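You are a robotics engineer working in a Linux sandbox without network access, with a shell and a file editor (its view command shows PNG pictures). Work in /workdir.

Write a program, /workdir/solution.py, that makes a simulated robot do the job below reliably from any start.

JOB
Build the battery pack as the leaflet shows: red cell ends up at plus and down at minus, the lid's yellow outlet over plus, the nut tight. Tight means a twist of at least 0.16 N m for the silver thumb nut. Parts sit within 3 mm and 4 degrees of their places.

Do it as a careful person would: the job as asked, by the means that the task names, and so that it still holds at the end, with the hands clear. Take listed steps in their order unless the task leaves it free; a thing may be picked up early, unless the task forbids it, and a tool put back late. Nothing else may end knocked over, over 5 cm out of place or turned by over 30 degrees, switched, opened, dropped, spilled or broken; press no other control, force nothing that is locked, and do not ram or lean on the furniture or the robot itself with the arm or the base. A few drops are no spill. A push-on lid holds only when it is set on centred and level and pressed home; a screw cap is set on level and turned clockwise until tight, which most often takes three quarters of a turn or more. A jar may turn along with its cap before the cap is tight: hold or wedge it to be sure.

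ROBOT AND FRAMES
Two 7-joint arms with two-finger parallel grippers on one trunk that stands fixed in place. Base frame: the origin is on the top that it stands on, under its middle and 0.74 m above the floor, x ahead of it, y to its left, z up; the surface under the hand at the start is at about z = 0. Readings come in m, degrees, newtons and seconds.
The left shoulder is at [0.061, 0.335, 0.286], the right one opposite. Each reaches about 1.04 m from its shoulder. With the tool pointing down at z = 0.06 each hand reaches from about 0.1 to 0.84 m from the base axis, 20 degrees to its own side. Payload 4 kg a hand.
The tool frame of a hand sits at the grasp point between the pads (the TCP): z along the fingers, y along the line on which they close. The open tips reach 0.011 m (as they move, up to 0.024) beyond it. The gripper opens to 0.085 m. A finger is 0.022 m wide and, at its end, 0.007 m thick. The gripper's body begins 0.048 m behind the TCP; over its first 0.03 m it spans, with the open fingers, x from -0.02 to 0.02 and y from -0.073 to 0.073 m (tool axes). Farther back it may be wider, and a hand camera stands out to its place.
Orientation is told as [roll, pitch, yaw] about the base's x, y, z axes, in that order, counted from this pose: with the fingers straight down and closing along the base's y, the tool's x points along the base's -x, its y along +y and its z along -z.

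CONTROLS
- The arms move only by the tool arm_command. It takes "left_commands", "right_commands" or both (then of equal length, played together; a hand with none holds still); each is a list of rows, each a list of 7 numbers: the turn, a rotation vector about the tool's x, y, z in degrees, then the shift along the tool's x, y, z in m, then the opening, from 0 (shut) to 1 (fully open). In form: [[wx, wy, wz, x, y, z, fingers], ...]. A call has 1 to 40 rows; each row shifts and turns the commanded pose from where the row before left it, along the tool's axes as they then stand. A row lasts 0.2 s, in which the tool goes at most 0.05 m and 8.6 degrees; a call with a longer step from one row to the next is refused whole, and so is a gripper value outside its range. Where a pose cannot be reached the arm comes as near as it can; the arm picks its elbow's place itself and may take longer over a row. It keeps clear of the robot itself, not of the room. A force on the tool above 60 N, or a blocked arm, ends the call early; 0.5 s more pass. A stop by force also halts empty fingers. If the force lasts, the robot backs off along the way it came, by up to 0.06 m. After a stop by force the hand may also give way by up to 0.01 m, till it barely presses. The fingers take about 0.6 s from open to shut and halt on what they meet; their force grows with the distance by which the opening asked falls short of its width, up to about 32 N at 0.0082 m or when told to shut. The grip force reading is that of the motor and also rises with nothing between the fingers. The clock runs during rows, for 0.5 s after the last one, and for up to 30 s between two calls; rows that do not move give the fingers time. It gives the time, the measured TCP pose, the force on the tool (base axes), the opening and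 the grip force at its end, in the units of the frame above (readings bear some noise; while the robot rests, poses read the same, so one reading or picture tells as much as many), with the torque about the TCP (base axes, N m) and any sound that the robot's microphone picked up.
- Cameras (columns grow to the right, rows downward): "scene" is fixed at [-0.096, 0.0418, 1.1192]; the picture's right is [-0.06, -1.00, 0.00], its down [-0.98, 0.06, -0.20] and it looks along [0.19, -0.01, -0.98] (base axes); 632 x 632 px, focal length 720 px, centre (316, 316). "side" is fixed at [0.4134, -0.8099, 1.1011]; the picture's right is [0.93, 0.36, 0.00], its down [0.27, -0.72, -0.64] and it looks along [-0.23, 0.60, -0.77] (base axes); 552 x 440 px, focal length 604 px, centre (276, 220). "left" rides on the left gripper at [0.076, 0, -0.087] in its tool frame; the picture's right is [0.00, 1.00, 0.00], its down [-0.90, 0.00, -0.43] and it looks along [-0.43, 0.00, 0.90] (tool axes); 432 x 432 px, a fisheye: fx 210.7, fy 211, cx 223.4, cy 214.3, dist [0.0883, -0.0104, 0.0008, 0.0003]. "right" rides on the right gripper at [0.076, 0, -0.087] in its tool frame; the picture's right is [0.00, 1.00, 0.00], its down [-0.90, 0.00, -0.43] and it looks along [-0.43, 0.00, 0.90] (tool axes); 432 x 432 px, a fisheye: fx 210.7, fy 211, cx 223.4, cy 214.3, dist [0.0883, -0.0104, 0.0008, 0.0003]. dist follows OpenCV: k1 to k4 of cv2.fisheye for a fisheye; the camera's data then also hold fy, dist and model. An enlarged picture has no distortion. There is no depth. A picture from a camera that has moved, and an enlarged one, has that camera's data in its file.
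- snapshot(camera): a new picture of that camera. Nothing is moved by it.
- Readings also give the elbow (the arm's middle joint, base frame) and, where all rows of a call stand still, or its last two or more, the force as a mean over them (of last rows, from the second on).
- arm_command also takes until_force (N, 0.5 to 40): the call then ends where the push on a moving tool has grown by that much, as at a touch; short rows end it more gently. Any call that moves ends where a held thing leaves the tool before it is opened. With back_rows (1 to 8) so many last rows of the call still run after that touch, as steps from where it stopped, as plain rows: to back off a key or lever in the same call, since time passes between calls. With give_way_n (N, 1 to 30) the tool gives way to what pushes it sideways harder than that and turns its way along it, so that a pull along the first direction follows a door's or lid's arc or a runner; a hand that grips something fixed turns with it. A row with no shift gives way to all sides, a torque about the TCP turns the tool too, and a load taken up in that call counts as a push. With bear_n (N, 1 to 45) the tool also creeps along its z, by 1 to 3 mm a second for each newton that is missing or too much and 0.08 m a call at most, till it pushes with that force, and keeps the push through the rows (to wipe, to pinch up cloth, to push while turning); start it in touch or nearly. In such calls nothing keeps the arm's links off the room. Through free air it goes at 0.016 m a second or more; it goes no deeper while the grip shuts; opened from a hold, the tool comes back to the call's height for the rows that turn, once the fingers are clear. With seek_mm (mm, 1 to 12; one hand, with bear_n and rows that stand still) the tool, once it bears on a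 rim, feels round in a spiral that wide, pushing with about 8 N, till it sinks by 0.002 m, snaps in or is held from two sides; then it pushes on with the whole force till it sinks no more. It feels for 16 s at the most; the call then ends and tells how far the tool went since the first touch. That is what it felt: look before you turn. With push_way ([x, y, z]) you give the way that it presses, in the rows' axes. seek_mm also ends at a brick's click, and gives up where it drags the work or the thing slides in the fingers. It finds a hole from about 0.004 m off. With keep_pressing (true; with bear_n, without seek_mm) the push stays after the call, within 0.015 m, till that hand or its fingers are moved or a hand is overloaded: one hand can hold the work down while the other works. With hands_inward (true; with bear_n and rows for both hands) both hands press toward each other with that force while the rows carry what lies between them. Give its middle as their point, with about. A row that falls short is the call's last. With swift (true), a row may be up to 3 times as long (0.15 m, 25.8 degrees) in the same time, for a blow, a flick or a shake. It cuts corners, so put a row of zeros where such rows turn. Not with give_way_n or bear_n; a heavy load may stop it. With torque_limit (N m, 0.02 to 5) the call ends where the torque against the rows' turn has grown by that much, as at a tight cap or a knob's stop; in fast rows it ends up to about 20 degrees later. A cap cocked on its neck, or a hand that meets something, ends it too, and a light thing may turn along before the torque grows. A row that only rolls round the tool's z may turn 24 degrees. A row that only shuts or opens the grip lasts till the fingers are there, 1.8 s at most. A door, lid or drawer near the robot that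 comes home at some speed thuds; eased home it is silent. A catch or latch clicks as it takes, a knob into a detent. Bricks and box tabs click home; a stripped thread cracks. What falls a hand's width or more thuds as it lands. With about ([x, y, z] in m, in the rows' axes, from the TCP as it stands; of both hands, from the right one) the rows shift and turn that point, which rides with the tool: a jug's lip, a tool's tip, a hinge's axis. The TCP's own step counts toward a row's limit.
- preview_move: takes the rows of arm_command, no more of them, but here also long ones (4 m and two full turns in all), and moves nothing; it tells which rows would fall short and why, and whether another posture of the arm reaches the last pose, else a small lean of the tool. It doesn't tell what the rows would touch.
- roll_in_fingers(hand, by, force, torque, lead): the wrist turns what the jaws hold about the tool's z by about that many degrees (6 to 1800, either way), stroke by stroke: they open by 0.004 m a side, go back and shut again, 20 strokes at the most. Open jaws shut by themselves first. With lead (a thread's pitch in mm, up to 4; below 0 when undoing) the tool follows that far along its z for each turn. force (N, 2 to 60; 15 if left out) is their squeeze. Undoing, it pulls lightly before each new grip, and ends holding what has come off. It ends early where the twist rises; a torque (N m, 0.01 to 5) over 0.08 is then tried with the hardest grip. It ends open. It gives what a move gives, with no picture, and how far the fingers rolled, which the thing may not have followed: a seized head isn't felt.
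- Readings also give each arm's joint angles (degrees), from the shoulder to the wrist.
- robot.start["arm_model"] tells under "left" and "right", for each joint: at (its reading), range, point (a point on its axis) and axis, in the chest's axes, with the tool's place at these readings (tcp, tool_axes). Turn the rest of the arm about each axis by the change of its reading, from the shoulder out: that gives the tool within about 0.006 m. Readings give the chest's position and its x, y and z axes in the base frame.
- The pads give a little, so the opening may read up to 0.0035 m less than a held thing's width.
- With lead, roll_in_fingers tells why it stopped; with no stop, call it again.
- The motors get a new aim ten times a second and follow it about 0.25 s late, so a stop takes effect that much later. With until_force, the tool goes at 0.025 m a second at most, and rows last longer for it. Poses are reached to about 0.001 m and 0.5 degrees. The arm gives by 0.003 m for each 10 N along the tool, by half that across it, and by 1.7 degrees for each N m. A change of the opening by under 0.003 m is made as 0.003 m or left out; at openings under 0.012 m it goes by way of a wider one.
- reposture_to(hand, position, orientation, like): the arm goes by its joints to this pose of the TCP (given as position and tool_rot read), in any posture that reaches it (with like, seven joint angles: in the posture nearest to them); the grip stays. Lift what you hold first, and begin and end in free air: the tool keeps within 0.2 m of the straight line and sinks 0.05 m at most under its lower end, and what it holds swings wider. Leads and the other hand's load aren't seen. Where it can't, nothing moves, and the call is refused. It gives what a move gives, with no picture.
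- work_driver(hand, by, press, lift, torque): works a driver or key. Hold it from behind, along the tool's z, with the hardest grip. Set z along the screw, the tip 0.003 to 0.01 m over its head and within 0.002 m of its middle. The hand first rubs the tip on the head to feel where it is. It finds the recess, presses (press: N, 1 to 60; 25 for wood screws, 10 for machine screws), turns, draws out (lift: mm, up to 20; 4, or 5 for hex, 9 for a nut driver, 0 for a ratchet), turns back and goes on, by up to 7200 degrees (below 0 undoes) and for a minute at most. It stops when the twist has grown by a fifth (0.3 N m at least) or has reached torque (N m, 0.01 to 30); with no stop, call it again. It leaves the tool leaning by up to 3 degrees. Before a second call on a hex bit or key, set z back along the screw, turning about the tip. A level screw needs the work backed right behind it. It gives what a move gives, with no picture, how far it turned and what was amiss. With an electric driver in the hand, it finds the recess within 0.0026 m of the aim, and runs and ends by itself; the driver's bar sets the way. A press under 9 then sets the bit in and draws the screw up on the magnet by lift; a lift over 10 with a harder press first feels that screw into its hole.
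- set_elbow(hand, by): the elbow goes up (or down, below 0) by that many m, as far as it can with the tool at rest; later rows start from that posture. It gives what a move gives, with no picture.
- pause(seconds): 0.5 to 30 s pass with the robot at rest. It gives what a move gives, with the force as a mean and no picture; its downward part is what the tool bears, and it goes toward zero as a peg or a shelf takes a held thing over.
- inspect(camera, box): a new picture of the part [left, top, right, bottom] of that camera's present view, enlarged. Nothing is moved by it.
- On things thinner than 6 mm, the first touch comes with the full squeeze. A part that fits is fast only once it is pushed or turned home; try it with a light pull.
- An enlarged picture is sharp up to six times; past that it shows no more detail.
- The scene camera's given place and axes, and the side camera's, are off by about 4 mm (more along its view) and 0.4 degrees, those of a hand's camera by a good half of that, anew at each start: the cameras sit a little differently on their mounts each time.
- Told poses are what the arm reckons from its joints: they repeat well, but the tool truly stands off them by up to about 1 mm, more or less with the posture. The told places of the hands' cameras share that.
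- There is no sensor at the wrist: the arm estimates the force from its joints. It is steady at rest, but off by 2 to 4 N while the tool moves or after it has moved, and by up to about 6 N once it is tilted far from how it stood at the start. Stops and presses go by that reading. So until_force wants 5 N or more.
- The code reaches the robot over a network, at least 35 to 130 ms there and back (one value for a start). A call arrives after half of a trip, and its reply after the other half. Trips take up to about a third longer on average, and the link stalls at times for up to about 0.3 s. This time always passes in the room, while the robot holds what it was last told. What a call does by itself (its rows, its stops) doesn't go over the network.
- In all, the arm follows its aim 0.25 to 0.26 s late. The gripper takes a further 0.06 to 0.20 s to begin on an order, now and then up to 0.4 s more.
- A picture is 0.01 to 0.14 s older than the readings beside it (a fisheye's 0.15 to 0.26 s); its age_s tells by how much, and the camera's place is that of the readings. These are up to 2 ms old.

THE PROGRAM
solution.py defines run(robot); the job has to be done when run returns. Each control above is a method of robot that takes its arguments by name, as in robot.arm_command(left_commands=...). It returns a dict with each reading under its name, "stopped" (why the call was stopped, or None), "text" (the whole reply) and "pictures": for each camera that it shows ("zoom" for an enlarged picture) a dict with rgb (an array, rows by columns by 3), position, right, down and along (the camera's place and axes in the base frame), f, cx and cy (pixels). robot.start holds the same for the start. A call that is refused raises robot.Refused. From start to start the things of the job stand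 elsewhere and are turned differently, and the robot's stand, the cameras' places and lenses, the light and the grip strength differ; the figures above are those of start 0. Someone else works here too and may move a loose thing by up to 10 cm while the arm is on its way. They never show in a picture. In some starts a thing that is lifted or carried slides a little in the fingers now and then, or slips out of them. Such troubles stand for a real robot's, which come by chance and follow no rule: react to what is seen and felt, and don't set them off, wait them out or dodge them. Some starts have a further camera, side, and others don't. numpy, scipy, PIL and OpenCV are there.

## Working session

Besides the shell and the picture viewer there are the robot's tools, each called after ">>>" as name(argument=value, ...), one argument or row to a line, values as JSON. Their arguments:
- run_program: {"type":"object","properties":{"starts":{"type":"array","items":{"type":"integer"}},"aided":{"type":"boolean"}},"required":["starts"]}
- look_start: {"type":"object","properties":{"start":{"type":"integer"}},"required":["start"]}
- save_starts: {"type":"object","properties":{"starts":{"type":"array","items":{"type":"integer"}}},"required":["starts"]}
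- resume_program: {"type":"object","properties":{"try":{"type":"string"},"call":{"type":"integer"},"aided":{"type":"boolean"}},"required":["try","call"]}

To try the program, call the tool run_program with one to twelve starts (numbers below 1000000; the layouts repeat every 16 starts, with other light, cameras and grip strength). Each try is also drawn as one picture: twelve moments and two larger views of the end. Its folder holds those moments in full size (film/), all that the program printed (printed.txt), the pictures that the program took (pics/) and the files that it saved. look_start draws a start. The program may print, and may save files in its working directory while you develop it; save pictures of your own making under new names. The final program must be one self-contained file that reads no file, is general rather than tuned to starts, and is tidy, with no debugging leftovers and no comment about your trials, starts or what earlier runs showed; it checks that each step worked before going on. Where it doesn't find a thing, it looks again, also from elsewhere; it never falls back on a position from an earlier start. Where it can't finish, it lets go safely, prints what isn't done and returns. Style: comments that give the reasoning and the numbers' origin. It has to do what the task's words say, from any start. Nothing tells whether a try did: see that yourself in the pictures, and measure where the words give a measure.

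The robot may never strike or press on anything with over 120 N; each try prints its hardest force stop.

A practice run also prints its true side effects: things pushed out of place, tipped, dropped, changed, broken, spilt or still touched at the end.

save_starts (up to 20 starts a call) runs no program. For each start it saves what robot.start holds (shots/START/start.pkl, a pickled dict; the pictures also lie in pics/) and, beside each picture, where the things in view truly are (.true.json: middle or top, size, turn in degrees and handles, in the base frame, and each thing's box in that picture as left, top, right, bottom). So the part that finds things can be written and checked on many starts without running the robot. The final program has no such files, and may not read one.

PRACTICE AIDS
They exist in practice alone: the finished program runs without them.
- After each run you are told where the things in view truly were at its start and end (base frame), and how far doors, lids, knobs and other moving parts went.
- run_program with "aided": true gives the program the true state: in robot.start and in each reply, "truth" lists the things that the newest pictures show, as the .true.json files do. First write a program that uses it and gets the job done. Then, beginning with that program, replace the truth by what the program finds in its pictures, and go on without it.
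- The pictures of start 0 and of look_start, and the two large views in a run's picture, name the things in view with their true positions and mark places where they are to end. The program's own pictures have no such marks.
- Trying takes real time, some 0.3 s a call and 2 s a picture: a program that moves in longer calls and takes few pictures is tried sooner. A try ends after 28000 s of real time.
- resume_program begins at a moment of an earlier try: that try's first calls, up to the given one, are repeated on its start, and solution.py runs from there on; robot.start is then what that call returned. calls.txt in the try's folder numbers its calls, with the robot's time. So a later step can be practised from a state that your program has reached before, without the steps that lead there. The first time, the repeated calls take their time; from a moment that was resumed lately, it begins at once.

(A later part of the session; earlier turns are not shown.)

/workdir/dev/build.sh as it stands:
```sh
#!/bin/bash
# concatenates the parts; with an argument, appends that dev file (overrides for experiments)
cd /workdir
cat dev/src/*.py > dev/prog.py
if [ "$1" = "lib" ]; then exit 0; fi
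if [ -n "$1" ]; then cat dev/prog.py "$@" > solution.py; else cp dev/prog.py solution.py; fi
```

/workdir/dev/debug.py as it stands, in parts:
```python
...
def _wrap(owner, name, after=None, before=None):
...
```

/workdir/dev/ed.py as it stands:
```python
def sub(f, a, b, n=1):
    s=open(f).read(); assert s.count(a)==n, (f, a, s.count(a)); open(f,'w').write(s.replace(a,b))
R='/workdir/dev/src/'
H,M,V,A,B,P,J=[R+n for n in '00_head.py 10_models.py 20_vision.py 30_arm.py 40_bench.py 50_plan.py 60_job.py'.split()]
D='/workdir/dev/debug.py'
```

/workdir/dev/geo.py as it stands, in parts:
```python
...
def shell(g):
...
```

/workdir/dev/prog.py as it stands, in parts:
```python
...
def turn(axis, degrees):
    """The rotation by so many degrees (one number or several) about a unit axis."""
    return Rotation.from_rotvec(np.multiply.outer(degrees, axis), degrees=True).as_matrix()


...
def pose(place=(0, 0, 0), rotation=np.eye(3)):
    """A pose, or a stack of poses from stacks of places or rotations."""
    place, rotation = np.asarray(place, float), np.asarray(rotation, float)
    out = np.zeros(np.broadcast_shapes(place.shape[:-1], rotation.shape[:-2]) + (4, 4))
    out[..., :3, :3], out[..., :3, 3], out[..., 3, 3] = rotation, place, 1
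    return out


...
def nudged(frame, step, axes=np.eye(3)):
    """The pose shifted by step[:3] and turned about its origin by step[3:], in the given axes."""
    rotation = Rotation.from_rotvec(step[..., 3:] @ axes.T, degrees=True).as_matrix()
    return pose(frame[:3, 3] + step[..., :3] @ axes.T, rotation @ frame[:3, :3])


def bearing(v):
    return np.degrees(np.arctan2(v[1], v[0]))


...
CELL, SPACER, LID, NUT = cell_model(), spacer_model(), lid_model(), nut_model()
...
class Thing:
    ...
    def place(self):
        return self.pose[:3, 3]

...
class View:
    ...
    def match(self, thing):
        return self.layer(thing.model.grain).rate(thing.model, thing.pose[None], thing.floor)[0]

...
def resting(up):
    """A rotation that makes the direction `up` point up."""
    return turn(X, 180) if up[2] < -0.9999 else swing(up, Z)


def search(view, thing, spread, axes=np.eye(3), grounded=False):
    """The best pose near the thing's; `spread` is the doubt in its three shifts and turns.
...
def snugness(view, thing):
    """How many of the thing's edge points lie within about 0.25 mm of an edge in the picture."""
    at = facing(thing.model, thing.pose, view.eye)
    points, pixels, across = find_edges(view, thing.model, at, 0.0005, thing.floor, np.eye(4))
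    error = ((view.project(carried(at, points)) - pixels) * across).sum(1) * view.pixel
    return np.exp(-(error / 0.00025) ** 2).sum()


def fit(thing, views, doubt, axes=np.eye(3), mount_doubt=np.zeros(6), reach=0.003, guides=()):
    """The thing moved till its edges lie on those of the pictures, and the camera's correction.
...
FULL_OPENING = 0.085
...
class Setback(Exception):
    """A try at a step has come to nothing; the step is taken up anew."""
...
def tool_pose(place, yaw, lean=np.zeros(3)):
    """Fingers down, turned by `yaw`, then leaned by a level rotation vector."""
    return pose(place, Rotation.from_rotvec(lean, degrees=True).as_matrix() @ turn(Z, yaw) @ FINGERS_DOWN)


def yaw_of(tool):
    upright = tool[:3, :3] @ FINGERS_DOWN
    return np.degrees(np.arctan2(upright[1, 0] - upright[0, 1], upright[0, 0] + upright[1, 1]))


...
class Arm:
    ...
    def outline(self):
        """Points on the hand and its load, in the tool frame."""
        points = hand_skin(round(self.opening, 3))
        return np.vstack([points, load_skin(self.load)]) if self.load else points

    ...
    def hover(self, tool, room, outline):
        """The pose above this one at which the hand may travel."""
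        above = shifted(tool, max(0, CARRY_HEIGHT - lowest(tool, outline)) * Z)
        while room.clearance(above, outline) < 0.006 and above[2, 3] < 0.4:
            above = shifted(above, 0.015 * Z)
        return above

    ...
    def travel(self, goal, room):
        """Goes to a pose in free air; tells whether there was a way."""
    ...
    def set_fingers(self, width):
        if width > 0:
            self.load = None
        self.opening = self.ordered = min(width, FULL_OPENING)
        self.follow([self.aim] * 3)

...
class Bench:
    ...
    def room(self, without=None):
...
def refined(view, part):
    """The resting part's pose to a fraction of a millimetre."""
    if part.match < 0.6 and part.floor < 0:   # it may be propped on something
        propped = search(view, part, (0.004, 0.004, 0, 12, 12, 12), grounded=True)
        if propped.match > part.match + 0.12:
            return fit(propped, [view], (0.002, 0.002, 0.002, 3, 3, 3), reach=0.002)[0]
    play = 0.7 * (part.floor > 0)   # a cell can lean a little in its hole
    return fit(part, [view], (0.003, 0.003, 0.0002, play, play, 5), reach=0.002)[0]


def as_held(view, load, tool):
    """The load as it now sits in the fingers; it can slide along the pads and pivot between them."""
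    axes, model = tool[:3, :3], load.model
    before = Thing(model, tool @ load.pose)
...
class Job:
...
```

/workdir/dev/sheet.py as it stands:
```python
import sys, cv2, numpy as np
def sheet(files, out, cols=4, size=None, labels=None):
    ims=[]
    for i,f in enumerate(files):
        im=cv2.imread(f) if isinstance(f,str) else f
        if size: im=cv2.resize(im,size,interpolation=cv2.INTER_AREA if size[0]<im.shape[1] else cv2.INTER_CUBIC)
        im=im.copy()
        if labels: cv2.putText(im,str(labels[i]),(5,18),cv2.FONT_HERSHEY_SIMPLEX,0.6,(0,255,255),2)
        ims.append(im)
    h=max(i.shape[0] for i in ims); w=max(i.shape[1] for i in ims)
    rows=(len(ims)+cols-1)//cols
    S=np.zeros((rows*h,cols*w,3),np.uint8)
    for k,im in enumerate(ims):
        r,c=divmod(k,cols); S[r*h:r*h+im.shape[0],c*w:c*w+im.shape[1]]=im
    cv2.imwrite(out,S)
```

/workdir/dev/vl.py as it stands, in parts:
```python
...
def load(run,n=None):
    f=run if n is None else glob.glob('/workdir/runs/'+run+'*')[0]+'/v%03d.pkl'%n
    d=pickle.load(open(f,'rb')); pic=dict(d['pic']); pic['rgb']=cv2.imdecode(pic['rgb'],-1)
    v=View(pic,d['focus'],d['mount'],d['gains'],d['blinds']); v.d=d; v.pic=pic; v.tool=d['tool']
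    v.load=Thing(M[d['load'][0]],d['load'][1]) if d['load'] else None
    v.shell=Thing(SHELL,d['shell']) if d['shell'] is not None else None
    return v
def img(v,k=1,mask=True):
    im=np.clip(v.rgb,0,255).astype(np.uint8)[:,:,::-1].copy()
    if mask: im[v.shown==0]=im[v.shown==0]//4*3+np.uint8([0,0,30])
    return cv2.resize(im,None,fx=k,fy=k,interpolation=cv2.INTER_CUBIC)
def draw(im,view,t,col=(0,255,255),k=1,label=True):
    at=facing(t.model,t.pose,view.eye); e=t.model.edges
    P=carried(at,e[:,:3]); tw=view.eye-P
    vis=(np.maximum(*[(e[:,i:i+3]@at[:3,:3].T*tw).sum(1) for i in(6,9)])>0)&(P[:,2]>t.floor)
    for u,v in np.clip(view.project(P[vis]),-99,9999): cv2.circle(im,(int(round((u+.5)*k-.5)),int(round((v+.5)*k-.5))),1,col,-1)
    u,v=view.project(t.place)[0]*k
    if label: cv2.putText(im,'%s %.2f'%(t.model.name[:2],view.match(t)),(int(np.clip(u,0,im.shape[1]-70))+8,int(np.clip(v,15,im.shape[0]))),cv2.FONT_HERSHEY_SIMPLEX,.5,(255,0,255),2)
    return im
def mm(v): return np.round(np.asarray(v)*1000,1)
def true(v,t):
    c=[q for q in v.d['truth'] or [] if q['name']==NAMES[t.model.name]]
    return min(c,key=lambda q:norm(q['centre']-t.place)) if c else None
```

>>> resume_program(
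  try="024_start26",
  call=195,
  aided=true,
)

```text
start 26: the program ran to its end; ended at 580 s after 108 calls; force stops 0; side effects: none; picture: runs/025_start26/film.png
truly, at the start (base frame, m): 
truly, at the end (base frame, m): green cell middle [0.249, -0.048, 0.043], turned 9.0 degrees; green cell middle [0.249, -0.073, 0.043], turned 105.0 degrees; green cell middle [0.249, 0.012, 0.043], turned -140.0 degrees; green cell middle [0.249, -0.013, 0.043], turned 93.0 degrees; blue cell spacer middle [0.249, -0.031, 0.062], turned -90.0 degrees; black contact lid middle [0.249, -0.031, 0.083], turned -90.0 degrees; silver thumb nut middle [0.249, -0.03, 0.099], turned -168.0 degrees; wound stator middle [0.229, 0.48, 0.016], turned -90.0 degrees; leaflet middle [0.538, 0.59, 0.133], turned -90.0 degrees; ball bearing middle [0.324, 0.81, 0.024], turned -90.0 degrees; red motor bell middle [0.229, 0.8, 0.024], turned -70.0 degrees; gold shaft nut middle [0.324, 0.86, 0.028], turned 90.0 degrees
Setback: the lid is no longer where it was
The pack is built and the nut is tight.
```

```bash
cd /workdir; cut -c1-220 runs/025_start26/log.txt
```

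```text
[350.2 c195 r 96] STEP filled [0, 1, 2, 3, 4] loose n0.69(122,102,10) l0.73(359,2,11)
[357.0 c198 r100]  note v1 l0.55(354,-4,11) complete
[357.0 c198 r100]  refined v1 lid m0.55 [354.9  -4.9  11.5] up[ 0.08  0.   -1.  ] b-60.4 | true [0.352, -0.004, 0.008] tilt 175 yaw -60.0
[357.0 c200 r101] PLAN left lid left=2 pick yaw 120 lean 35 tw -7 z 27.2 -> [ 209.5 -229.6   56.5] yaw 90 lean 50 tw 5
[372.3 c207 r104] SETBACK the lid is no longer where it was
[382.9 c213 r108]  seat v3 lid h=None m0.00 | true [0.352, -0.004, 0.008] tilt 175 yaw -60.0
[390.1 c216 r113]  note v4 l0.75(360,2,11) complete
[390.1 c216 r113] STEP filled [0, 1, 2, 3, 4] loose n0.69(122,102,10) l0.75(360,2,11)
[399.7 c219 r117]  note v5 l0.56(354,-4,11) complete
[399.7 c219 r117]  refined v5 lid m0.56 [354.7  -4.9  11.5] up[ 0.08  0.   -1.  ] b-60.3 | true [0.352, -0.004, 0.008] tilt 175 yaw -60.0
[399.7 c221 r118] PLAN left lid left=2 pick yaw 120 lean 35 tw -7 z 27.2 -> [ 209.5 -229.6   56.5] yaw 90 lean 50 tw 5
[421.3 c231 r124]  picked w 0.0281 N 35.9 q [51.1 54.7 -1.3 60.4  5.4 99.8  7. ]
[433.7 c235 r131]  held v7 lid m0.45 d[-3.2 -1.2  3.9] turn[ 0.  -9.7 -0. ] [ 164.2 -211.6  159.5] | true [0.163, -0.215, 0.162] tilt 99 yaw -88.0
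[433.7 c235 r135] ADAPTED left lid left=1 pick yaw 120 lean 35 tw -7 z 27.2 -> [ 269.5 -229.6   56.5] yaw 120 lean 50 tw -4
[445.1 c239 r143]   stop: row 12 (left hand): the force 's line, as far alon [0.2598, -0.215, 0.0641] F [0.8, 2.7, -1.4] T [-0.33, 0.34, -0.04] w 0.0281
[450.9 c239 r143]  set_in True off [ 0.5 -0.6 -2.5]
[452.3 c240 r143] STEP filled [0, 1, 2, 3, 4] loose n0.69(122,102,10) l1.00(270,-230,54)
[471.1 c246 r149]  note v8 l0.71(269,-231,56) complete
[471.1 c246 r149]  refined v8 lid m0.71 [ 269.4 -231.    56.5] up[-1.  0.  0.] b-59.5 | true [0.27, -0.235, 0.057] tilt 90 yaw -60.0
[471.1 c248 r150] PLAN right lid left=0 pick yaw 121 lean 65 tw -4 z 61.1 -> [249.5 -29.6  79. ] yaw -90 lean 25 tw 129
[492.9 c258 r156]  picked w 0.0281 N 35.8 q [-23.9  42.9   0.2 116.6 -32.1  82.2 -11.6]
[505.6 c262 r162]  held v10 lid m0.62 d[1.  0.5 0.1] turn[ 0.  -0.1  0. ] [296.3 -10.  115.1] | true [0.295, -0.011, 0.119] tilt 0 yaw -90.0
[508.9 c265 r165]   stop: row 5 (right hand): the force 's line, as far alon [0.2492, -0.0346, 0.0998] F [0.9, 1.4, -1.5] T [-0.11, 0.0, 0.17] w 0.0281
[511.3 c265 r165]  set_in True off [0.3 0.2 0.7]
[522.8 c271 r169]  seat v11 lid h=-0.2 m0.77 | true [0.249, -0.03, 0.083] tilt 0 yaw -90.0
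[522.8 c271 r169] STEP filled [0, 1, 2, 3, 4, 5] loose n0.69(122,102,10)
[528.1 c274 r172]  note v12 n0.88(116,96,10) complete
[528.1 c274 r172]  refined v12 nut m0.88 [116.5  96.1  10.5] up[0. 0. 1.] b71.7 | true [0.116, 0.095, 0.008] tilt 0 yaw -50.0
[528.1 c276 r172] PLAN right nut left=0 pick yaw -93 lean 0 tw 4 z 28.2 -> [249.5 -29.6 102.5] yaw -60 lean 0 tw 62
[546.3 c286 r178]  picked w 0.0241 N 35.7 q [ 80.1  28.1  -3.  104.3   1.9  47.6   2.6]
[551.7 c289 r182]  held v14 nut m0.78 d[-0.3  0.2 -0.1] turn[ 0.  -0.1  0. ] [295.9 -10.5 118.4] | true [0.295, -0.011, 0.117] tilt 0 yaw -16.0
[554.8 c292 r185]   stop: row 3 (right hand): the force 's line, as far alon [0.2495, -0.0303, 0.1195] F [0.6, -1.5, 0.3] T [0.11, 0.14, 0.0] w 0.0241
[556.6 c292 r185]  set_in True off [ 0.  -0.5 -0.5]
[571.4 c300 r193]  seat v15 nut h=4.6 m0.69 | true [0.249, -0.03, 0.099] tilt 0 yaw -168.0
[571.4 c300 r193] STEP filled [0, 1, 2, 3, 4, 5, 6] loose 
[579.9 c303 r195] END
```

```bash
cd /workdir; cat dev/vs.py | head -40; cat dev/vl.py | head -30
```

```text
import sys,glob; sys.path.insert(0,'/workdir/dev')
from sheet import *
d=glob.glob('/workdir/runs/'+sys.argv[1]+'*')[0]; fs=[]
for n in sys.argv[2:]:
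    fs+=sorted(glob.glob(d+'/v%03d_*.jpg'%int(n))) if n.isdigit() else sorted(glob.glob(d+'/v*_'+n+'.jpg'))
sheet(fs[:20],'/workdir/view/a.png',4 if len(fs)<13 else 5,(400,400) if len(fs)<13 else (340,340))
import sys,glob,pickle,time,re; sys.path.insert(0,'/workdir/dev')
from prog import *
from sheet import sheet
np.set_printoptions(suppress=True, linewidth=200)
M={m.name:m for m in (CELL,SPACER,LID,NUT,SHELL,RACK)}
NAMES={'cell':'green cell','spacer':'blue cell spacer','lid':'black contact lid','nut':'silver thumb nut','shell':'white pack shell','rack':'wooden cell rack','leaflet':'leaflet'}
def load(run,n=None):
    f=run if n is None else glob.glob('/workdir/runs/'+run+'*')[0]+'/v%03d.pkl'%n
    d=pickle.load(open(f,'rb')); pic=dict(d['pic']); pic['rgb']=cv2.imdecode(pic['rgb'],-1)
    v=View(pic,d['focus'],d['mount'],d['gains'],d['blinds']); v.d=d; v.pic=pic; v.tool=d['tool']
    v.load=Thing(M[d['load'][0]],d['load'][1]) if d['load'] else None
    v.shell=Thing(SHELL,d['shell']) if d['shell'] is not None else None
    return v
def img(v,k=1,mask=True):
    im=np.clip(v.rgb,0,255).astype(np.uint8)[:,:,::-1].copy()
    if mask: im[v.shown==0]=im[v.shown==0]//4*3+np.uint8([0,0,30])
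    return cv2.resize(im,None,fx=k,fy=k,interpolation=cv2.INTER_CUBIC)
def draw(im,view,t,col=(0,255,255),k=1,label=True):
    at=facing(t.model,t.pose,view.eye); e=t.model.edges
    P=carried(at,e[:,:3]); tw=view.eye-P
    vis=(np.maximum(*[(e[:,i:i+3]@at[:3,:3].T*tw).sum(1) for i in(6,9)])>0)&(P[:,2]>t.floor)
    for u,v in np.clip(view.project(P[vis]),-99,9999): cv2.circle(im,(int(round((u+.5)*k-.5)),int(round((v+.5)*k-.5))),1,col,-1)
    u,v=view.project(t.place)[0]*k
    if label: cv2.putText(im,'%s %.2f'%(t.model.name[:2],view.match(t)),(int(np.clip(u,0,im.shape[1]-70))+8,int(np.clip(v,15,im.shape[0]))),cv2.FONT_HERSHEY_SIMPLEX,.5,(255,0,255),2)
    return im
def mm(v): return np.round(np.asarray(v)*1000,1)
def true(v,t):
    c=[q for q in v.d['truth'] or [] if q['name']==NAMES[t.model.name]]
    return min(c,key=lambda q:norm(q['centre']-t.place)) if c else None
```

```bash
cd /workdir; cat > /tmp/q.py <<'EOF'
import sys; sys.path.insert(0,'/workdir/dev')
from vl import *
up=turn(Y,-4.5)@-Z
R=resting(up); R=turn(Z,-60.4-bearing(R[:,0]))@R
part=Thing(LID,pose([.3549,-.0049,.0115],R)); ims=[]
for n in (1,2,6):
    v=load('025_start26',n); s=search(v,part,(0.002,0.002,0,0,0,2)); print(n,s.match,mm(s.place),true(v,s))
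    ims.append(cv2.resize(draw(img(v),v,s),(520,520)))
cv2.imwrite('view/a.png',np.hstack(ims))
EOF
python3 /tmp/q.py
```

```text
1 0.553661389282773 [354.9  -4.6  11.5] {'name': 'black contact lid', 'centre': [0.352, -0.004, 0.008], 'size': [0.113, 0.028, 0.022], 'yaw': -60.0, 'tilt': 175, 'foot_top_z': [-0.008, 0.023]}
2 0.37708706629458916 [357.3  -8.4  11.5] {'name': 'black contact lid', 'centre': [0.352, -0.004, 0.008], 'size': [0.113, 0.028, 0.022], 'yaw': -60.0, 'tilt': 175, 'foot_top_z': [-0.008, 0.023]}
6 0.3875650035038047 [355.7  -5.6  11.5] {'name': 'black contact lid', 'centre': [0.352, -0.004, 0.008], 'size': [0.113, 0.028, 0.022], 'yaw': -60.0, 'tilt': 175, 'foot_top_z': [-0.008, 0.023]}
```

View /workdir/view/a.png

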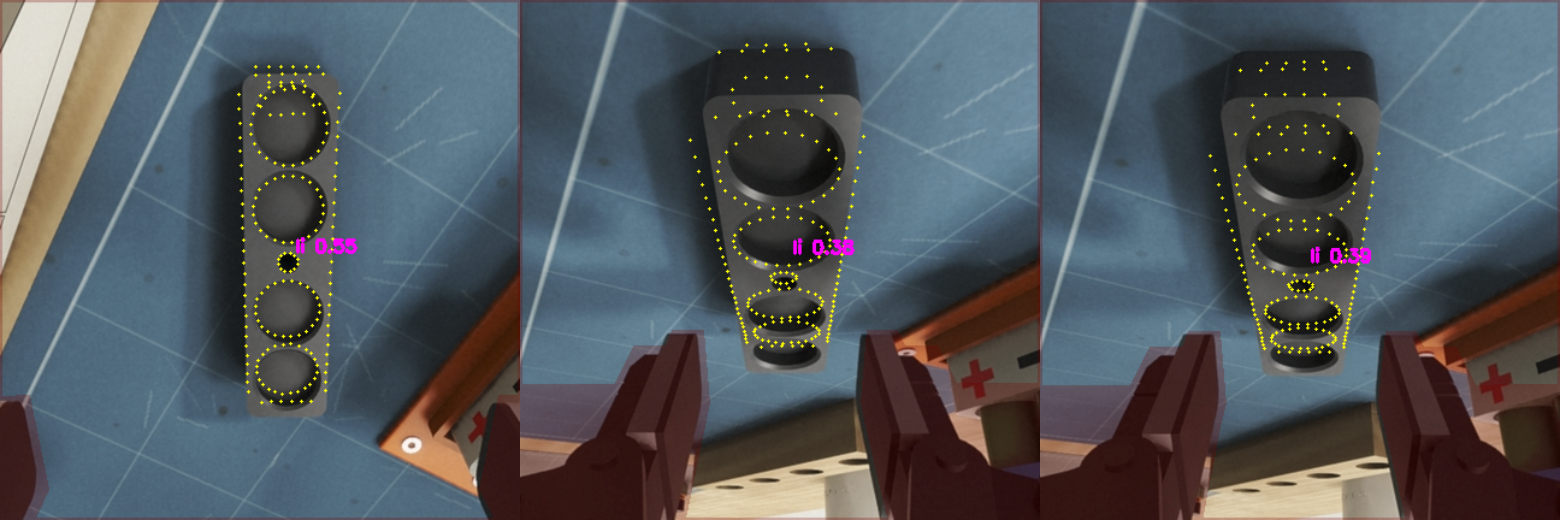

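```bash
cd /workdir; python3 - <<'EOF'
import sys; sys.path.insert(0,'dev')
from ed import *
sub(J,'''    play = 0.7 * (part.floor > 0)   # a cell can lean a little in its hole
    return fit(part, [view], (0.003, 0.003, 0.0002, play, play, 5), reach=0.002)[0]
''','''    play = 0.7 * (part.floor > 0)   # a cell can lean a little in its hole
    guesses = [part]
    if part.model is LID and part.up[2] < -0.9:   # with its outlet underneath, only its slope tells its ends apart
        guesses.append(dataclasses.replace(part, pose=nudged(part.pose, np.r_[0, 0, 0, 0, 0, 180])))
    return max((fit(guess, [view], (0.003, 0.003, 0.0002, play, play, 5), reach=0.002)[0] for guess in guesses),
               key=lambda thing: snugness(view, thing))
''')
EOF
dev/build.sh lib; cat > /tmp/q.py <<'EOF'
import sys; sys.path.insert(0,'/workdir/dev')
from vl import *
up=turn(Y,-4.5)@-Z
for run,n,p,b in (('025_start26',1,(.3549,-.0049),-60.4),('025_start26',5,(.3549,-.0049),-60.4),('024_start26',39,(.3544,-.0039),119.9),('024_start26',54,(.424,-.0363),-86.5),('024_start26',55,(.4248,-.0349),91.1)):
    v=load(run,n)
    for bb in (b,b+180):
        R=resting(up); R=turn(Z,bb-bearing(R[:,0]))@R
        part=Thing(LID,pose([*p,.0115],R)); t=fit(part,[v],(0.003,0.003,0.0002,0,0,5),reach=.002)[0]; print(n,round(bb),round(snugness(v,t),1),round(v.match(t),2),mm(t.place),true(v,t)['yaw'],true(v,t)['centre'])
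EOF
python3 /tmp/q.py
cat > dev/x_drop.py <<'EOF'
_dropped = []
_rnd = None
def _drop(r, s, plan):
    global _rnd
    m = plan.part.model; arm = plan.arm
    if _rnd is None: _rnd = np.random.default_rng(int(abs(plan.part.place[0])*1e4))
    if m in _dropped or plan.moves_left: return
    if m is CELL and _rnd.random() < .5 and len(s.bench.filled) < 3: return
    _dropped.append(m); room = s.bench.room()
    for _ in range(30):
        f = _rnd.random()*.8; p = arm.aim[:3,3] + f*(s.bench.shell.place-arm.aim[:3,3])*[1,1,0] + _rnd.normal(0,.02,3)*[1,1,0]
        t = arm.hover(tool_pose(p, yaw_of(arm.aim)+_rnd.normal(0,30), turn(Z,_rnd.random()*360)@X*_rnd.random()*55), room, arm.outline())
        if t[2,3] < .2 and arm.travel(t, room): break
    arm.set_fingers(FULL_OPENING); arm.ordered = FULL_OPENING
    raise Setback('DROPPED ' + m.name)
_wrap(Job, 'pick', _drop)
def _no_tighten(s): s.is_tight = True
Job.tighten = _no_tighten
MOST_STEPS = 28
EOF
dev/build.sh dev/debug.py dev/x_drop.py
```

```text
1 -60 70.9 0.52 [354.9  -4.9  11.5] -60.0 [0.352, -0.004, 0.008]
1 120 91.5 0.52 [354.5  -4.4  11.6] -60.0 [0.352, -0.004, 0.008]
5 -60 71.9 0.54 [354.7  -4.9  11.5] -60.0 [0.352, -0.004, 0.008]
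5 120 93.6 0.52 [354.4  -4.4  11.6] -60.0 [0.352, -0.004, 0.008]
39 120 92.1 0.51 [354.7  -4.4  11.6] -60.0 [0.352, -0.004, 0.008]
39 300 66.8 0.48 [354.6  -4.2  11.5] -60.0 [0.352, -0.004, 0.008]
54 -86 102.2 0.59 [424.  -36.4  11.5] -89.0 [0.423, -0.036, 0.008]
54 94 136.7 0.54 [424.  -36.   11.5] -89.0 [0.423, -0.036, 0.008]
55 91 128.5 0.6 [424.8 -34.9  11.5] -89.0 [0.423, -0.036, 0.008]
55 271 98.8 0.49 [424.9 -35.7  11.5] -89.0 [0.423, -0.036, 0.008]
```

>>> run_program(
  starts=[16,22,25,30,35,42],
  aided=true,
)

```text
start 16: the program ran to its end; ended at 5233 s after 2229 calls; force stops 0; side effects: range nut on the floor; picture: runs/026_start16/film.png
truly, at the start (base frame, m): green cell middle [0.386, 0.209, 0.035], turned 85.0 degrees; green cell middle [0.254, 0.226, 0.041], turned 96.0 degrees; green cell middle [0.264, 0.135, 0.041], turned 96.0 degrees; green cell middle [0.269, 0.089, 0.041], turned 96.0 degrees; blue cell spacer middle [0.075, -0.164, 0.006], turned -108.0 degrees; black contact lid middle [0.288, -0.185, 0.011], turned -60.0 degrees; silver thumb nut middle [0.045, 0.177, 0.008], turned -47.0 degrees; leaflet middle [0.504, -0.046, 0.133], turned -94.0 degrees; white pack shell middle [0.199, 0.02, 0.049], turned -90.0 degrees; leaflet middle [0.487, 0.64, 0.133], turned -90.0 degrees; wooden cell rack middle [0.261, 0.157, 0.015], turned -84.0 degrees; wound stator middle [0.179, 0.53, 0.016], turned -90.0 degrees
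truly, at the end (base frame, m): green cell middle [0.199, 0.062, 0.043], turned -16.0 degrees; green cell middle [0.199, -0.022, 0.043], turned 27.0 degrees; green cell middle [0.198, 0.003, 0.043], turned 64.0 degrees; green cell middle [0.199, 0.038, 0.043], turned 74.0 degrees; blue cell spacer middle [0.199, 0.02, 0.062], turned -90.0 degrees; black contact lid middle [0.198, 0.02, 0.083], turned -90.0 degrees; silver thumb nut middle [-0.454, 0.341, -0.727], turned -10.0 degrees; leaflet middle [0.487, 0.64, 0.133], turned -90.0 degrees; wound stator middle [0.179, 0.53, 0.016], turned -90.0 degrees; ball bearing middle [0.274, 0.86, 0.024], turned -90.0 degrees
Setback: DROPPED cell
Setback: the left arm found no way to its goal
Setback: DROPPED spacer
Setback: DROPPED lid
Setback: DROPPED nut
Setback: no nut is where one seemed to be
Setback: no nut is where one seemed to be
Setback: a nut is nowhere to be seen
Setback: a nut is nowhere to be seen
Setback: a nut is nowhere to be seen
Setback: a nut is nowhere to be seen
Setback: a nut is nowhere to be seen
Setback: a nut is nowhere to be seen
Setback: a nut is nowhere to be seen
Setback: a nut is nowhere to be seen
Setback: a nut is nowhere to be seen
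Setback: a nut is nowhere to be seen
Setback: a nut is nowhere to be seen
Setback: a nut is nowhere to be seen
Not done: 1 x nut not in place; the nut not tightened

start 22: the program ran to its end; ended at 1017 s after 554 calls; force stops 0; side effects: none; picture: runs/026_start22/film.png
truly, at the start (base frame, m): green cell middle [0.366, -0.44, 0.041], turned 105.0 degrees; green cell middle [0.354, -0.395, 0.041], turned 105.0 degrees; green cell middle [0.37, -0.335, 0.035], turned -103.0 degrees; green cell middle [0.39, -0.528, 0.041], turned 105.0 degrees; blue cell spacer middle [0.338, -0.658, 0.006], turned -119.0 degrees; black contact lid middle [0.41, -0.834, 0.011], turned -44.0 degrees; silver thumb nut middle [0.223, -0.387, 0.008], turned -2.0 degrees; leaflet middle [0.538, 0.09, 0.133], turned -90.0 degrees; white pack shell middle [0.249, -0.53, 0.049], turned -90.0 degrees; wooden cell rack middle [0.372, -0.462, 0.015], turned -75.0 degrees; wound stator middle [0.229, -0.02, 0.016], turned -90.0 degrees
truly, at the end (base frame, m): green cell middle [0.25, -0.488, 0.043], turned 35.0 degrees; green cell middle [0.249, -0.572, 0.043], turned 79.0 degrees; green cell middle [0.249, -0.548, 0.043], turned 124.0 degrees; green cell middle [0.25, -0.512, 0.043], turned 74.0 degrees; blue cell spacer middle [0.249, -0.53, 0.062], turned -90.0 degrees; black contact lid middle [0.249, -0.53, 0.083], turned -90.0 degrees; silver thumb nut middle [0.249, -0.53, 0.099], turned -89.0 degrees; wound stator middle [0.229, -0.02, 0.016], turned -90.0 degrees; ball bearing middle [0.324, 0.41, 0.024], turned -90.0 degrees; gold shaft nut middle [0.324, 0.36, 0.028], turned 90.0 degrees; bearing peg board middle [0.324, 0.36, 0.013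], turned -90.0 degrees; leaflet middle [0.538, 0.09, 0.133], turned -90.0 degrees; spring clamp middle [0.531, 0.639, 0.013], turned 125.0 degrees; ball bearing middle [0.324, 0.31, 0.024], turned -90.0 degrees; red motor bell middle [0.229, 0.3, 0.024], turned -70.0 degrees
Setback: DROPPED cell
Setback: there is no place to put the cell
Setback: the cell slipped out of the fingers
Setback: DROPPED spacer
Setback: DROPPED lid
Setback: DROPPED nut
Setback: the nut is no longer where it was
Setback: the nut is no longer where it was
The pack is built and the nut is tight.

start 25: the program ran to its end; ended at 468 s after 347 calls; force stops 0; side effects: none; picture: runs/026_start25/film.png
truly, at the start (base frame, m): 
truly, at the end (base frame, m): green cell middle [0.249, -0.388, 0.043], turned -124.0 degrees; green cell middle [0.106, -0.258, 0.011], turned -169.0 degrees; green cell middle [0.249, -0.448, 0.043], turned -39.0 degrees; green cell middle [0.25, -0.472, 0.043], turned -17.0 degrees; blue cell spacer middle [0.262, -0.603, 0.006], turned -104.0 degrees; black contact lid middle [0.354, -0.559, 0.011], turned -116.0 degrees; silver thumb nut middle [0.17, -0.343, 0.008], turned 147.0 degrees; ball bearing middle [0.324, 0.51, 0.024], turned -90.0 degrees; gold shaft nut middle [0.324, 0.46, 0.028], turned 90.0 degrees; bearing peg board middle [0.324, 0.46, 0.013], turned -90.0 degrees; ball bearing middle [0.324, 0.41, 0.024], turned -90.0 degrees; red motor bell middle [0.229, 0.4, 0.024], turned -70.0 degrees; wooden cell rack middle [0.239, -0.202, 0.015], turned -96.0 degrees; white pack shell middle [0.249, -0.43, 0.049], turned -90.0 degrees; spring clamp middle [0.531, 0.739, 0.013], turned 125.0 degrees
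ht arm did not reach its goal
Setback: the right arm did not reach its goal
Setback: the right arm did not reach its goal
Setback: the right arm did not reach its goal
Setback: the right arm did not reach its goal
Setback: the right arm did not reach its goal
Setback: the right arm did not reach its goal
Setback: the right arm did not reach its goal
Setback: the right arm did not reach its goal
Setback: the right arm did not reach its goal
Setback: the right arm did not reach its goal
Setback: the right arm did not reach its goal
Setback: the right arm did not reach its goal
Setback: the right arm did not reach its goal
Setback: the right arm did not reach its goal
Setback: the right arm did not reach its goal
Setback: the right arm did not reach its goal
Setback: the right arm did not reach its goal
Setback: the right arm did not reach its goal
Setback: the right arm did not reach its goal
Setback: the right arm did not reach its goal
Setback: the right arm did not reach its goal
Setback: the right arm did not reach its goal
Setback: the right arm did not reach its goal
Setback: the right arm did not reach its goal
Setback: the right arm did not reach its goal
Setback: the right arm did not reach its goal
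Setback: the right arm did not reach its goal
Setback: the right arm did not reach its goal
Setback: the right arm did not reach its goal
Setback: the right arm did not reach its goal
Setback: the right arm did not reach its goal
Setback: the right arm did not reach its goal
Setback: the right arm did not reach its goal
Setback: the right arm did not reach its goal
Setback: the right arm did not reach its goal
Setback: the right arm did not reach its goal
Setback: the right arm did not reach its goal
Setback: the right arm did not reach its goal
Setback: the right arm did not reach its goal
Setback: the right arm did not reach its goal
Setback: the right arm did not reach its goal
Setback: the right arm did not reach its goal
Setback: the right arm did not reach its goal
Setback: the right arm did not reach its goal
Setback: the right arm did not reach its goal
Setback: the right arm did not reach its goal
Setback: the right arm did not reach its goal
Setback: the right arm did not reach its goal
Setback: the right arm did not reach its goal
Setback: the right arm did not reach its goal
Setback: the right arm did not reach its goal
Not done: 1 x cell not in place; 1 x spacer not in place; 1 x lid not in place; 1 x nut not in place; the nut not tightened

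start 30: the program ran to its end; ended at 1308 s after 739 calls; force stops 0; side effects: none; picture: runs/026_start30/film.png
truly, at the start (base frame, m): green cell middle [0.298, -0.371, 0.035], turned -147.0 degrees; green cell middle [0.242, -0.295, 0.041], turned 88.0 degrees; green cell middle [0.311, -0.5, 0.035], turned -155.0 degrees; green cell middle [0.237, -0.433, 0.041], turned 88.0 degrees; blue cell spacer middle [0.069, -0.738, 0.006], turned -113.0 degrees; black contact lid middle [0.325, -0.704, 0.011], turned -73.0 degrees; silver thumb nut middle [0.275, -0.569, 0.008], turned -132.0 degrees; leaflet middle [0.488, 0.04, 0.133], turned -90.0 degrees; leaflet middle [0.509, -0.596, 0.133], turned -92.0 degrees; wooden cell rack middle [0.24, -0.364, 0.015], turned -92.0 degrees; white pack shell middle [0.199, -0.58, 0.049], turned -90.0 degrees
truly, at the end (base frame, m): green cell middle [0.199, -0.538, 0.043], turned 93.0 degrees; green cell middle [0.199, -0.622, 0.043], turned -14.0 degrees; green cell middle [0.199, -0.598, 0.043], turned 146.0 degrees; green cell middle [0.199, -0.562, 0.043], turned 31.0 degrees; blue cell spacer middle [0.199, -0.58, 0.062], turned -90.0 degrees; black contact lid middle [0.199, -0.58, 0.083], turned -90.0 degrees; silver thumb nut middle [0.199, -0.58, 0.094], turned 114.0 degrees; leaflet middle [0.488, 0.04, 0.133], turned -90.0 degrees; wound stator middle [0.179, -0.07, 0.016], turned -90.0 degrees; spring clamp middle [0.481, 0.589, 0.013], turned 125.0 degrees; ball bearing middle [0.274, 0.36, 0.024], turned -90.0 degrees; gold shaft nut middle [0.274, 0.31, 0.028], turned 90.0 degrees; wooden cell rack middle [0.24, -0.364, 0.015], turned -92.0 degrees; bearing peg board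 middle [0.274, 0.31, 0.013], turned -90.0 degrees
Setback: DROPPED cell
Setback: DROPPED spacer
Setback: DROPPED lid
Setback: the lid is no longer where it was
Setback: DROPPED nut
Setback: the nut is not in its seat
Setback: the nut is no longer where it was
Setback: the nut is no longer where it was
Setback: the nut is not in its seat
Setback: the nut is not in its seat
Setback: the nut is no longer where it was
Setback: the nut is no longer where it was
Setback: the nut is not in its seat
Setback: the nut is not in its seat
Setback: the nut is not in its seat
Setback: the nut is not in its seat
Setback: the nut is not in its seat
Setback: the nut is no longer where it was
Setback: the nut is not in its seat
Setback: the nut is no longer where it was
Not done: 1 x nut not in place; the nut not tightened

start 35: the program ran to its end; ended at 1489 s after 772 calls; force stops 0; side effects: none; picture: runs/026_start35/film.png
truly, at the start (base frame, m): 
truly, at the end (base frame, m): green cell middle [0.199, -0.538, 0.043], turned 170.0 degrees; green cell middle [0.199, -0.562, 0.043], turned -69.0 degrees; green cell middle [0.199, -0.598, 0.043], turned -148.0 degrees; green cell middle [0.199, -0.622, 0.043], turned 15.0 degrees; blue cell spacer middle [0.199, -0.58, 0.062], turned -90.0 degrees; black contact lid middle [0.199, -0.58, 0.083], turned -90.0 degrees; silver thumb nut middle [0.199, -0.58, 0.094], turned -55.0 degrees; wound stator middle [0.179, -0.07, 0.016], turned -90.0 degrees; leaflet middle [0.488, 0.04, 0.133], turned -90.0 degrees; spring clamp middle [0.481, 0.589, 0.013], turned 125.0 degrees; ball bearing middle [0.274, 0.36, 0.024], turned -90.0 degrees; gold shaft nut middle [0.274, 0.31, 0.028], turned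 90.0 degrees; wooden cell rack middle [0.234, -0.343, 0.015], turned -99.0 degrees; bearing peg board middle [0.274, 0.31, 0.013], turned -90.0 degrees
Setback: the cell slipped out of the fingers
Setback: DROPPED cell
Setback: the cell slipped out of the fingers
Setback: the right arm found no way to its goal
Setback: the right arm found no way to its goal
Setback: the right arm found no way to its goal
Setback: the cell slipped out of the fingers
Setback: the cell slipped out of the fingers
Setback: the cell slipped out of the fingers
Setback: the right arm found no way to its goal
Setback: the right arm found no way to its goal
Setback: the spacer slipped out of the fingers
Setback: DROPPED lid
Setback: no lid is where one seemed to be
Setback: DROPPED nut
Setback: the nut is not in its seat
Setback: no nut is where one seemed to be
Setback: the nut is not in its seat
Setback: the nut is not in its seat
Not done: 1 x nut not in place; the nut not tightened

start 42: the program ran to its end; ended at 1851 s after 768 calls; force stops 0; side effects: none; picture: runs/026_start42/film.png
truly, at the start (base frame, m): 
truly, at the end (base frame, m): green cell middle [0.249, -0.048, 0.043], turned 9.0 degrees; green cell middle [0.249, -0.072, 0.043], turned -115.0 degrees; green cell middle [0.249, 0.012, 0.043], turned -135.0 degrees; green cell middle [0.249, -0.012, 0.043], turned 121.0 degrees; blue cell spacer middle [0.249, -0.03, 0.062], turned -90.0 degrees; black contact lid middle [0.249, -0.03, 0.083], turned -90.0 degrees; silver thumb nut middle [0.249, -0.03, 0.1], turned 39.0 degrees; wound stator middle [0.229, 0.48, 0.016], turned -90.0 degrees; leaflet middle [0.538, 0.59, 0.133], turned -90.0 degrees; ball bearing middle [0.324,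 0.81, 0.024], turned -90.0 degrees; red motor bell middle [0.229, 0.8, 0.024], turned -70.0 degrees; gold shaft nut middle [0.324, 0.86, 0.028], turned 90.0 degrees
Setback: DROPPED cell
Setback: DROPPED spacer
Setback: the spacer is not in its seat
Setback: no spacer is where one seemed to be
Setback: a spacer is nowhere to be seen
Setback: a spacer is nowhere to be seen
Setback: DROPPED lid
Setback: DROPPED nut
Setback: no nut is where one seemed to be
Setback: no nut is where one seemed to be
Setback: the nut is no longer where it was
The pack is built and the nut is tight.
```

```bash
cd /workdir; grep -n -A45 "DROPPED cell" runs/026_start25/log.txt | cut -c1-230 | head -60
```

```text
31:[179.9 c92 r 90] SETBACK DROPPED cell
32-[190.9 c97 r 94]  seat v21 cell h=None m0.00 | true [0.249, -0.389, 0.043] tilt 0 yaw -124.0
33-[190.9 c97 r 94]  seat v21 cell h=None m0.01 | true [0.249, -0.448, 0.043] tilt 0 yaw -39.0
34-[196.2 c100 r100]  note v22 s0.97(268,-593,5) l0.65(360,-548,7) n0.93(177,-332,10) 
35-[196.2 c101 r106]  note v23 c0.82(118,-245,10) c0.77(239,-260,41) l0.58(279,-164,14) n0.95(177,-332,10) complete
36-[196.2 c101 r106] STEP filled [0, 2] loose s0.97(268,-593,5) l0.65(360,-548,7) c0.82(118,-245,10) c0.77(239,-260,41) l0.58(279,-164,14) n0.95(177,-332,10)
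37-[209.0 c104 r111]  note v24 c0.71(232,-270,41) c0.67(111,-256,10) n0.85(172,-342,10) complete
38-[209.0 c104 r111]  refined v24 cell m0.71 [ 232.2 -270.4   41. ] up[-0.01 -0.01 -1.  ] b32.2 | true [0.231, -0.271, 0.041] tilt 180 yaw 84.0
39-[209.0 c106 r112] PLAN right cell left=0 pick yaw -168 lean 12 tw -4 z 68.0 -> [ 249.9 -472.5   43. ] yaw 90 lean 11 tw -28
40-[225.2 c115 r116]  picked w 0.0211 N 22.7 q [ 16.5   4.8   0.  132.5  -1.6  54.6  -3.9]
41-[229.8 c118 r118]  held v26 cell m0.73 d[-0.   0.6 -0. ] turn[-0.2  0.3  0. ] [ 295.6 -453.5  142.7] | true [0.295, -0.453, 0.142] tilt 179 yaw -17.0
42-[232.8 c121 r120]   stop: row 11 (right hand): the force 's line, as far alo [0.2503, -0.4746, 0.0707] F [-1.2, -1.6, 1.3] T [0.23, -0.1, -0.19] w 0.0211
43-[237.8 c121 r120]  set_in True off [-0.1  0.1 -0.1]
44-[246.3 c127 r123]  seat v27 cell h=-1.0 m0.81 | true [0.25, -0.472, 0.043] tilt 180 yaw -17.0
45-[246.3 c127 r123] STEP filled [0, 2, 3] loose s0.97(268,-593,5) l0.65(360,-548,7) l0.44(279,-164,14) c0.67(111,-256,10) n0.85(172,-342,10)
46-[254.6 c130 r128]  note v28 c0.72(108,-256,10) n0.82(168,-340,10) complete
47-[254.6 c130 r129]  refined v28 cell m0.72 [ 108.7 -256.3   10.4] up[0.96 0.27 0.  ] b10.7 | true [0.11, -0.257, 0.011] tilt 90 yaw -169.0
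48-[254.6 c132 r130]   preview: right hand would fall short: row 1 (row 1: joint 4 at its end (1 is at the shoulder); short by 0.461 m and 129.0 degrees; another posture of the arm reaches the last pose
49-[254.6 c132 r130] PLAN right cell left=1 pick yaw -73 lean 47 tw 21 z 31.5 -> [ 349.7 -730.5   35. ] yaw 150 lean 45 tw 3
50-[270.1 c141 r135]   text: right hand out of reach, approached as far as the arm can: row 20 (row 20: joint 6 at its end (1 is at the shoulder); short by 0.019 m and 0.0 degrees)
51-[274.8 c142 r135]   text: right hand out of reach, approached as far as the arm can: row 1 (row 1: joint 6 at its end (1 is at the shoulder); short by 0.019 m and 0.0 degrees)
52-[275.6 c143 r136]   text: right hand out of reach, approached as far as the arm can: row 1 (row 1: joint 6 at its end (1 is at the shoulder); short by 0.019 m and 0.0 degrees)
53-[276.4 c143 r136] SETBACK the right arm did not reach its goal
54-[299.7 c150 r145]   text: right hand out of reach, approached as far as the arm can: row 14 (row 14: joint 6 at its end (1 is at the shoulder); short by 0.014 m and 0.0 degrees)
55-[303.3 c151 r145]   text: right hand out of reach, approached as far as the arm can: row 1 (row 1: joint 6 at its end (1 is at the shoulder); short by 0.015 m and 0.0 degrees)
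56-[304.2 c152 r145]   text: right hand out of reach, approached as far as the arm can: row 1 (row 1: joint 6 at its end (1 is at the shoulder); short by 0.015 m and 0.0 degrees)
57-[305.1 c152 r145] SETBACK the right arm did not reach its goal
58-[305.1 c152 r145] STEP filled [0, 2, 3] loose s0.97(268,-593,5) l0.65(360,-548,7) l0.44(279,-164,14) n0.82(168,-340,10)
59-[305.1 c153 r145]   text: right hand out of reach, approached as far as the arm can: row 1 (row 1: joint 6 at its end (1 is at the shoulder); short by 0.015 m and 0.0 degrees)
60-[305.9 c154 r146]   text: right hand out of reach, approached as far as the arm can: row 1 (row 1: joint 6 at its end (1 is at the shoulder); short by 0.015 m and 0.0 degrees)
61-[306.7 c155 r146]   text: right hand out of reach, approached as far as the arm can: row 1 (row 1: joint 6 at its end (1 is at the shoulder); short by 0.015 m and 0.0 degrees)
62-[307.5 c155 r146] SETBACK the right arm did not reach its goal
63-[307.5 c156 r146]   text: right hand out of reach, approached as far as the arm can: row 1 (row 1: joint 6 at its end (1 is at the shoulder); short by 0.015 m and 0.0 degrees)
64-[308.3 c157 r146]   text: right hand out of reach, approached as far as the arm can: row 1 (row 1: joint 6 at its end (1 is at the shoulder); short by 0.015 m and 0.0 degrees)
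65-[309.1 c158 r147]   text: right hand out of reach, approached as far as the arm can: row 1 (row 1: joint 6 at its end (1 is at the shoulder); short by 0.015 m and 0.0 degrees)
66-[309.9 c158 r147] SETBACK the right arm did not reach its goal
67-[309.9 c159 r147]   text: right hand out of reach, approached as far as the arm can: row 1 (row 1: joint 6 at its end (1 is at the shoulder); short by 0.015 m and 0.0 degrees)
68-[310.9 c160 r147]   text: right hand out of reach, approached as far as the arm can: row 1 (row 1: joint 6 at its end (1 is at the shoulder); short by 0.015 m and 0.0 degrees)
69-[311.7 c161 r148]   text: right hand out of reach, approached as far as the arm can: row 1 (row 1: joint 6 at its end (1 is at the shoulder); short by 0.015 m and 0.0 degrees)
70-[312.5 c161 r148] SETBACK the right arm did not reach its goal
71-[312.5 c161 r148] STEP filled [0, 2, 3] loose s0.97(268,-593,5) l0.65(360,-548,7) l0.44(279,-164,14) n0.82(168,-340,10)
72-[312.5 c162 r148]   text: right hand out of reach, approached as far as the arm can: row 1 (row 1: joint 6 at its end (1 is at the shoulder); short by 0.015 m and 0.0 degrees)
73-[313.4 c163 r148]   text: right hand out of reach, approached as far as the arm can: row 1 (row 1: joint 6 at its end (1 is at the shoulder); short by 0.015 m and 0.0 degrees)
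74-[314.2 c164 r148]   text: right hand out of reach, approached as far as the arm can: row 1 (row 1: joint 6 at its end (1 is at the shoulder); short by 0.015 m and 0.0 degrees)
75-[315.0 c164 r148] SETBACK the right arm did not reach its goal
76-[315.0 c165 r148]   text: right hand out of reach, approached as far as the arm can: row 1 (row 1: joint 6 at its end (1 is at the shoulder); short by 0.015 m and 0.0 degrees)
```

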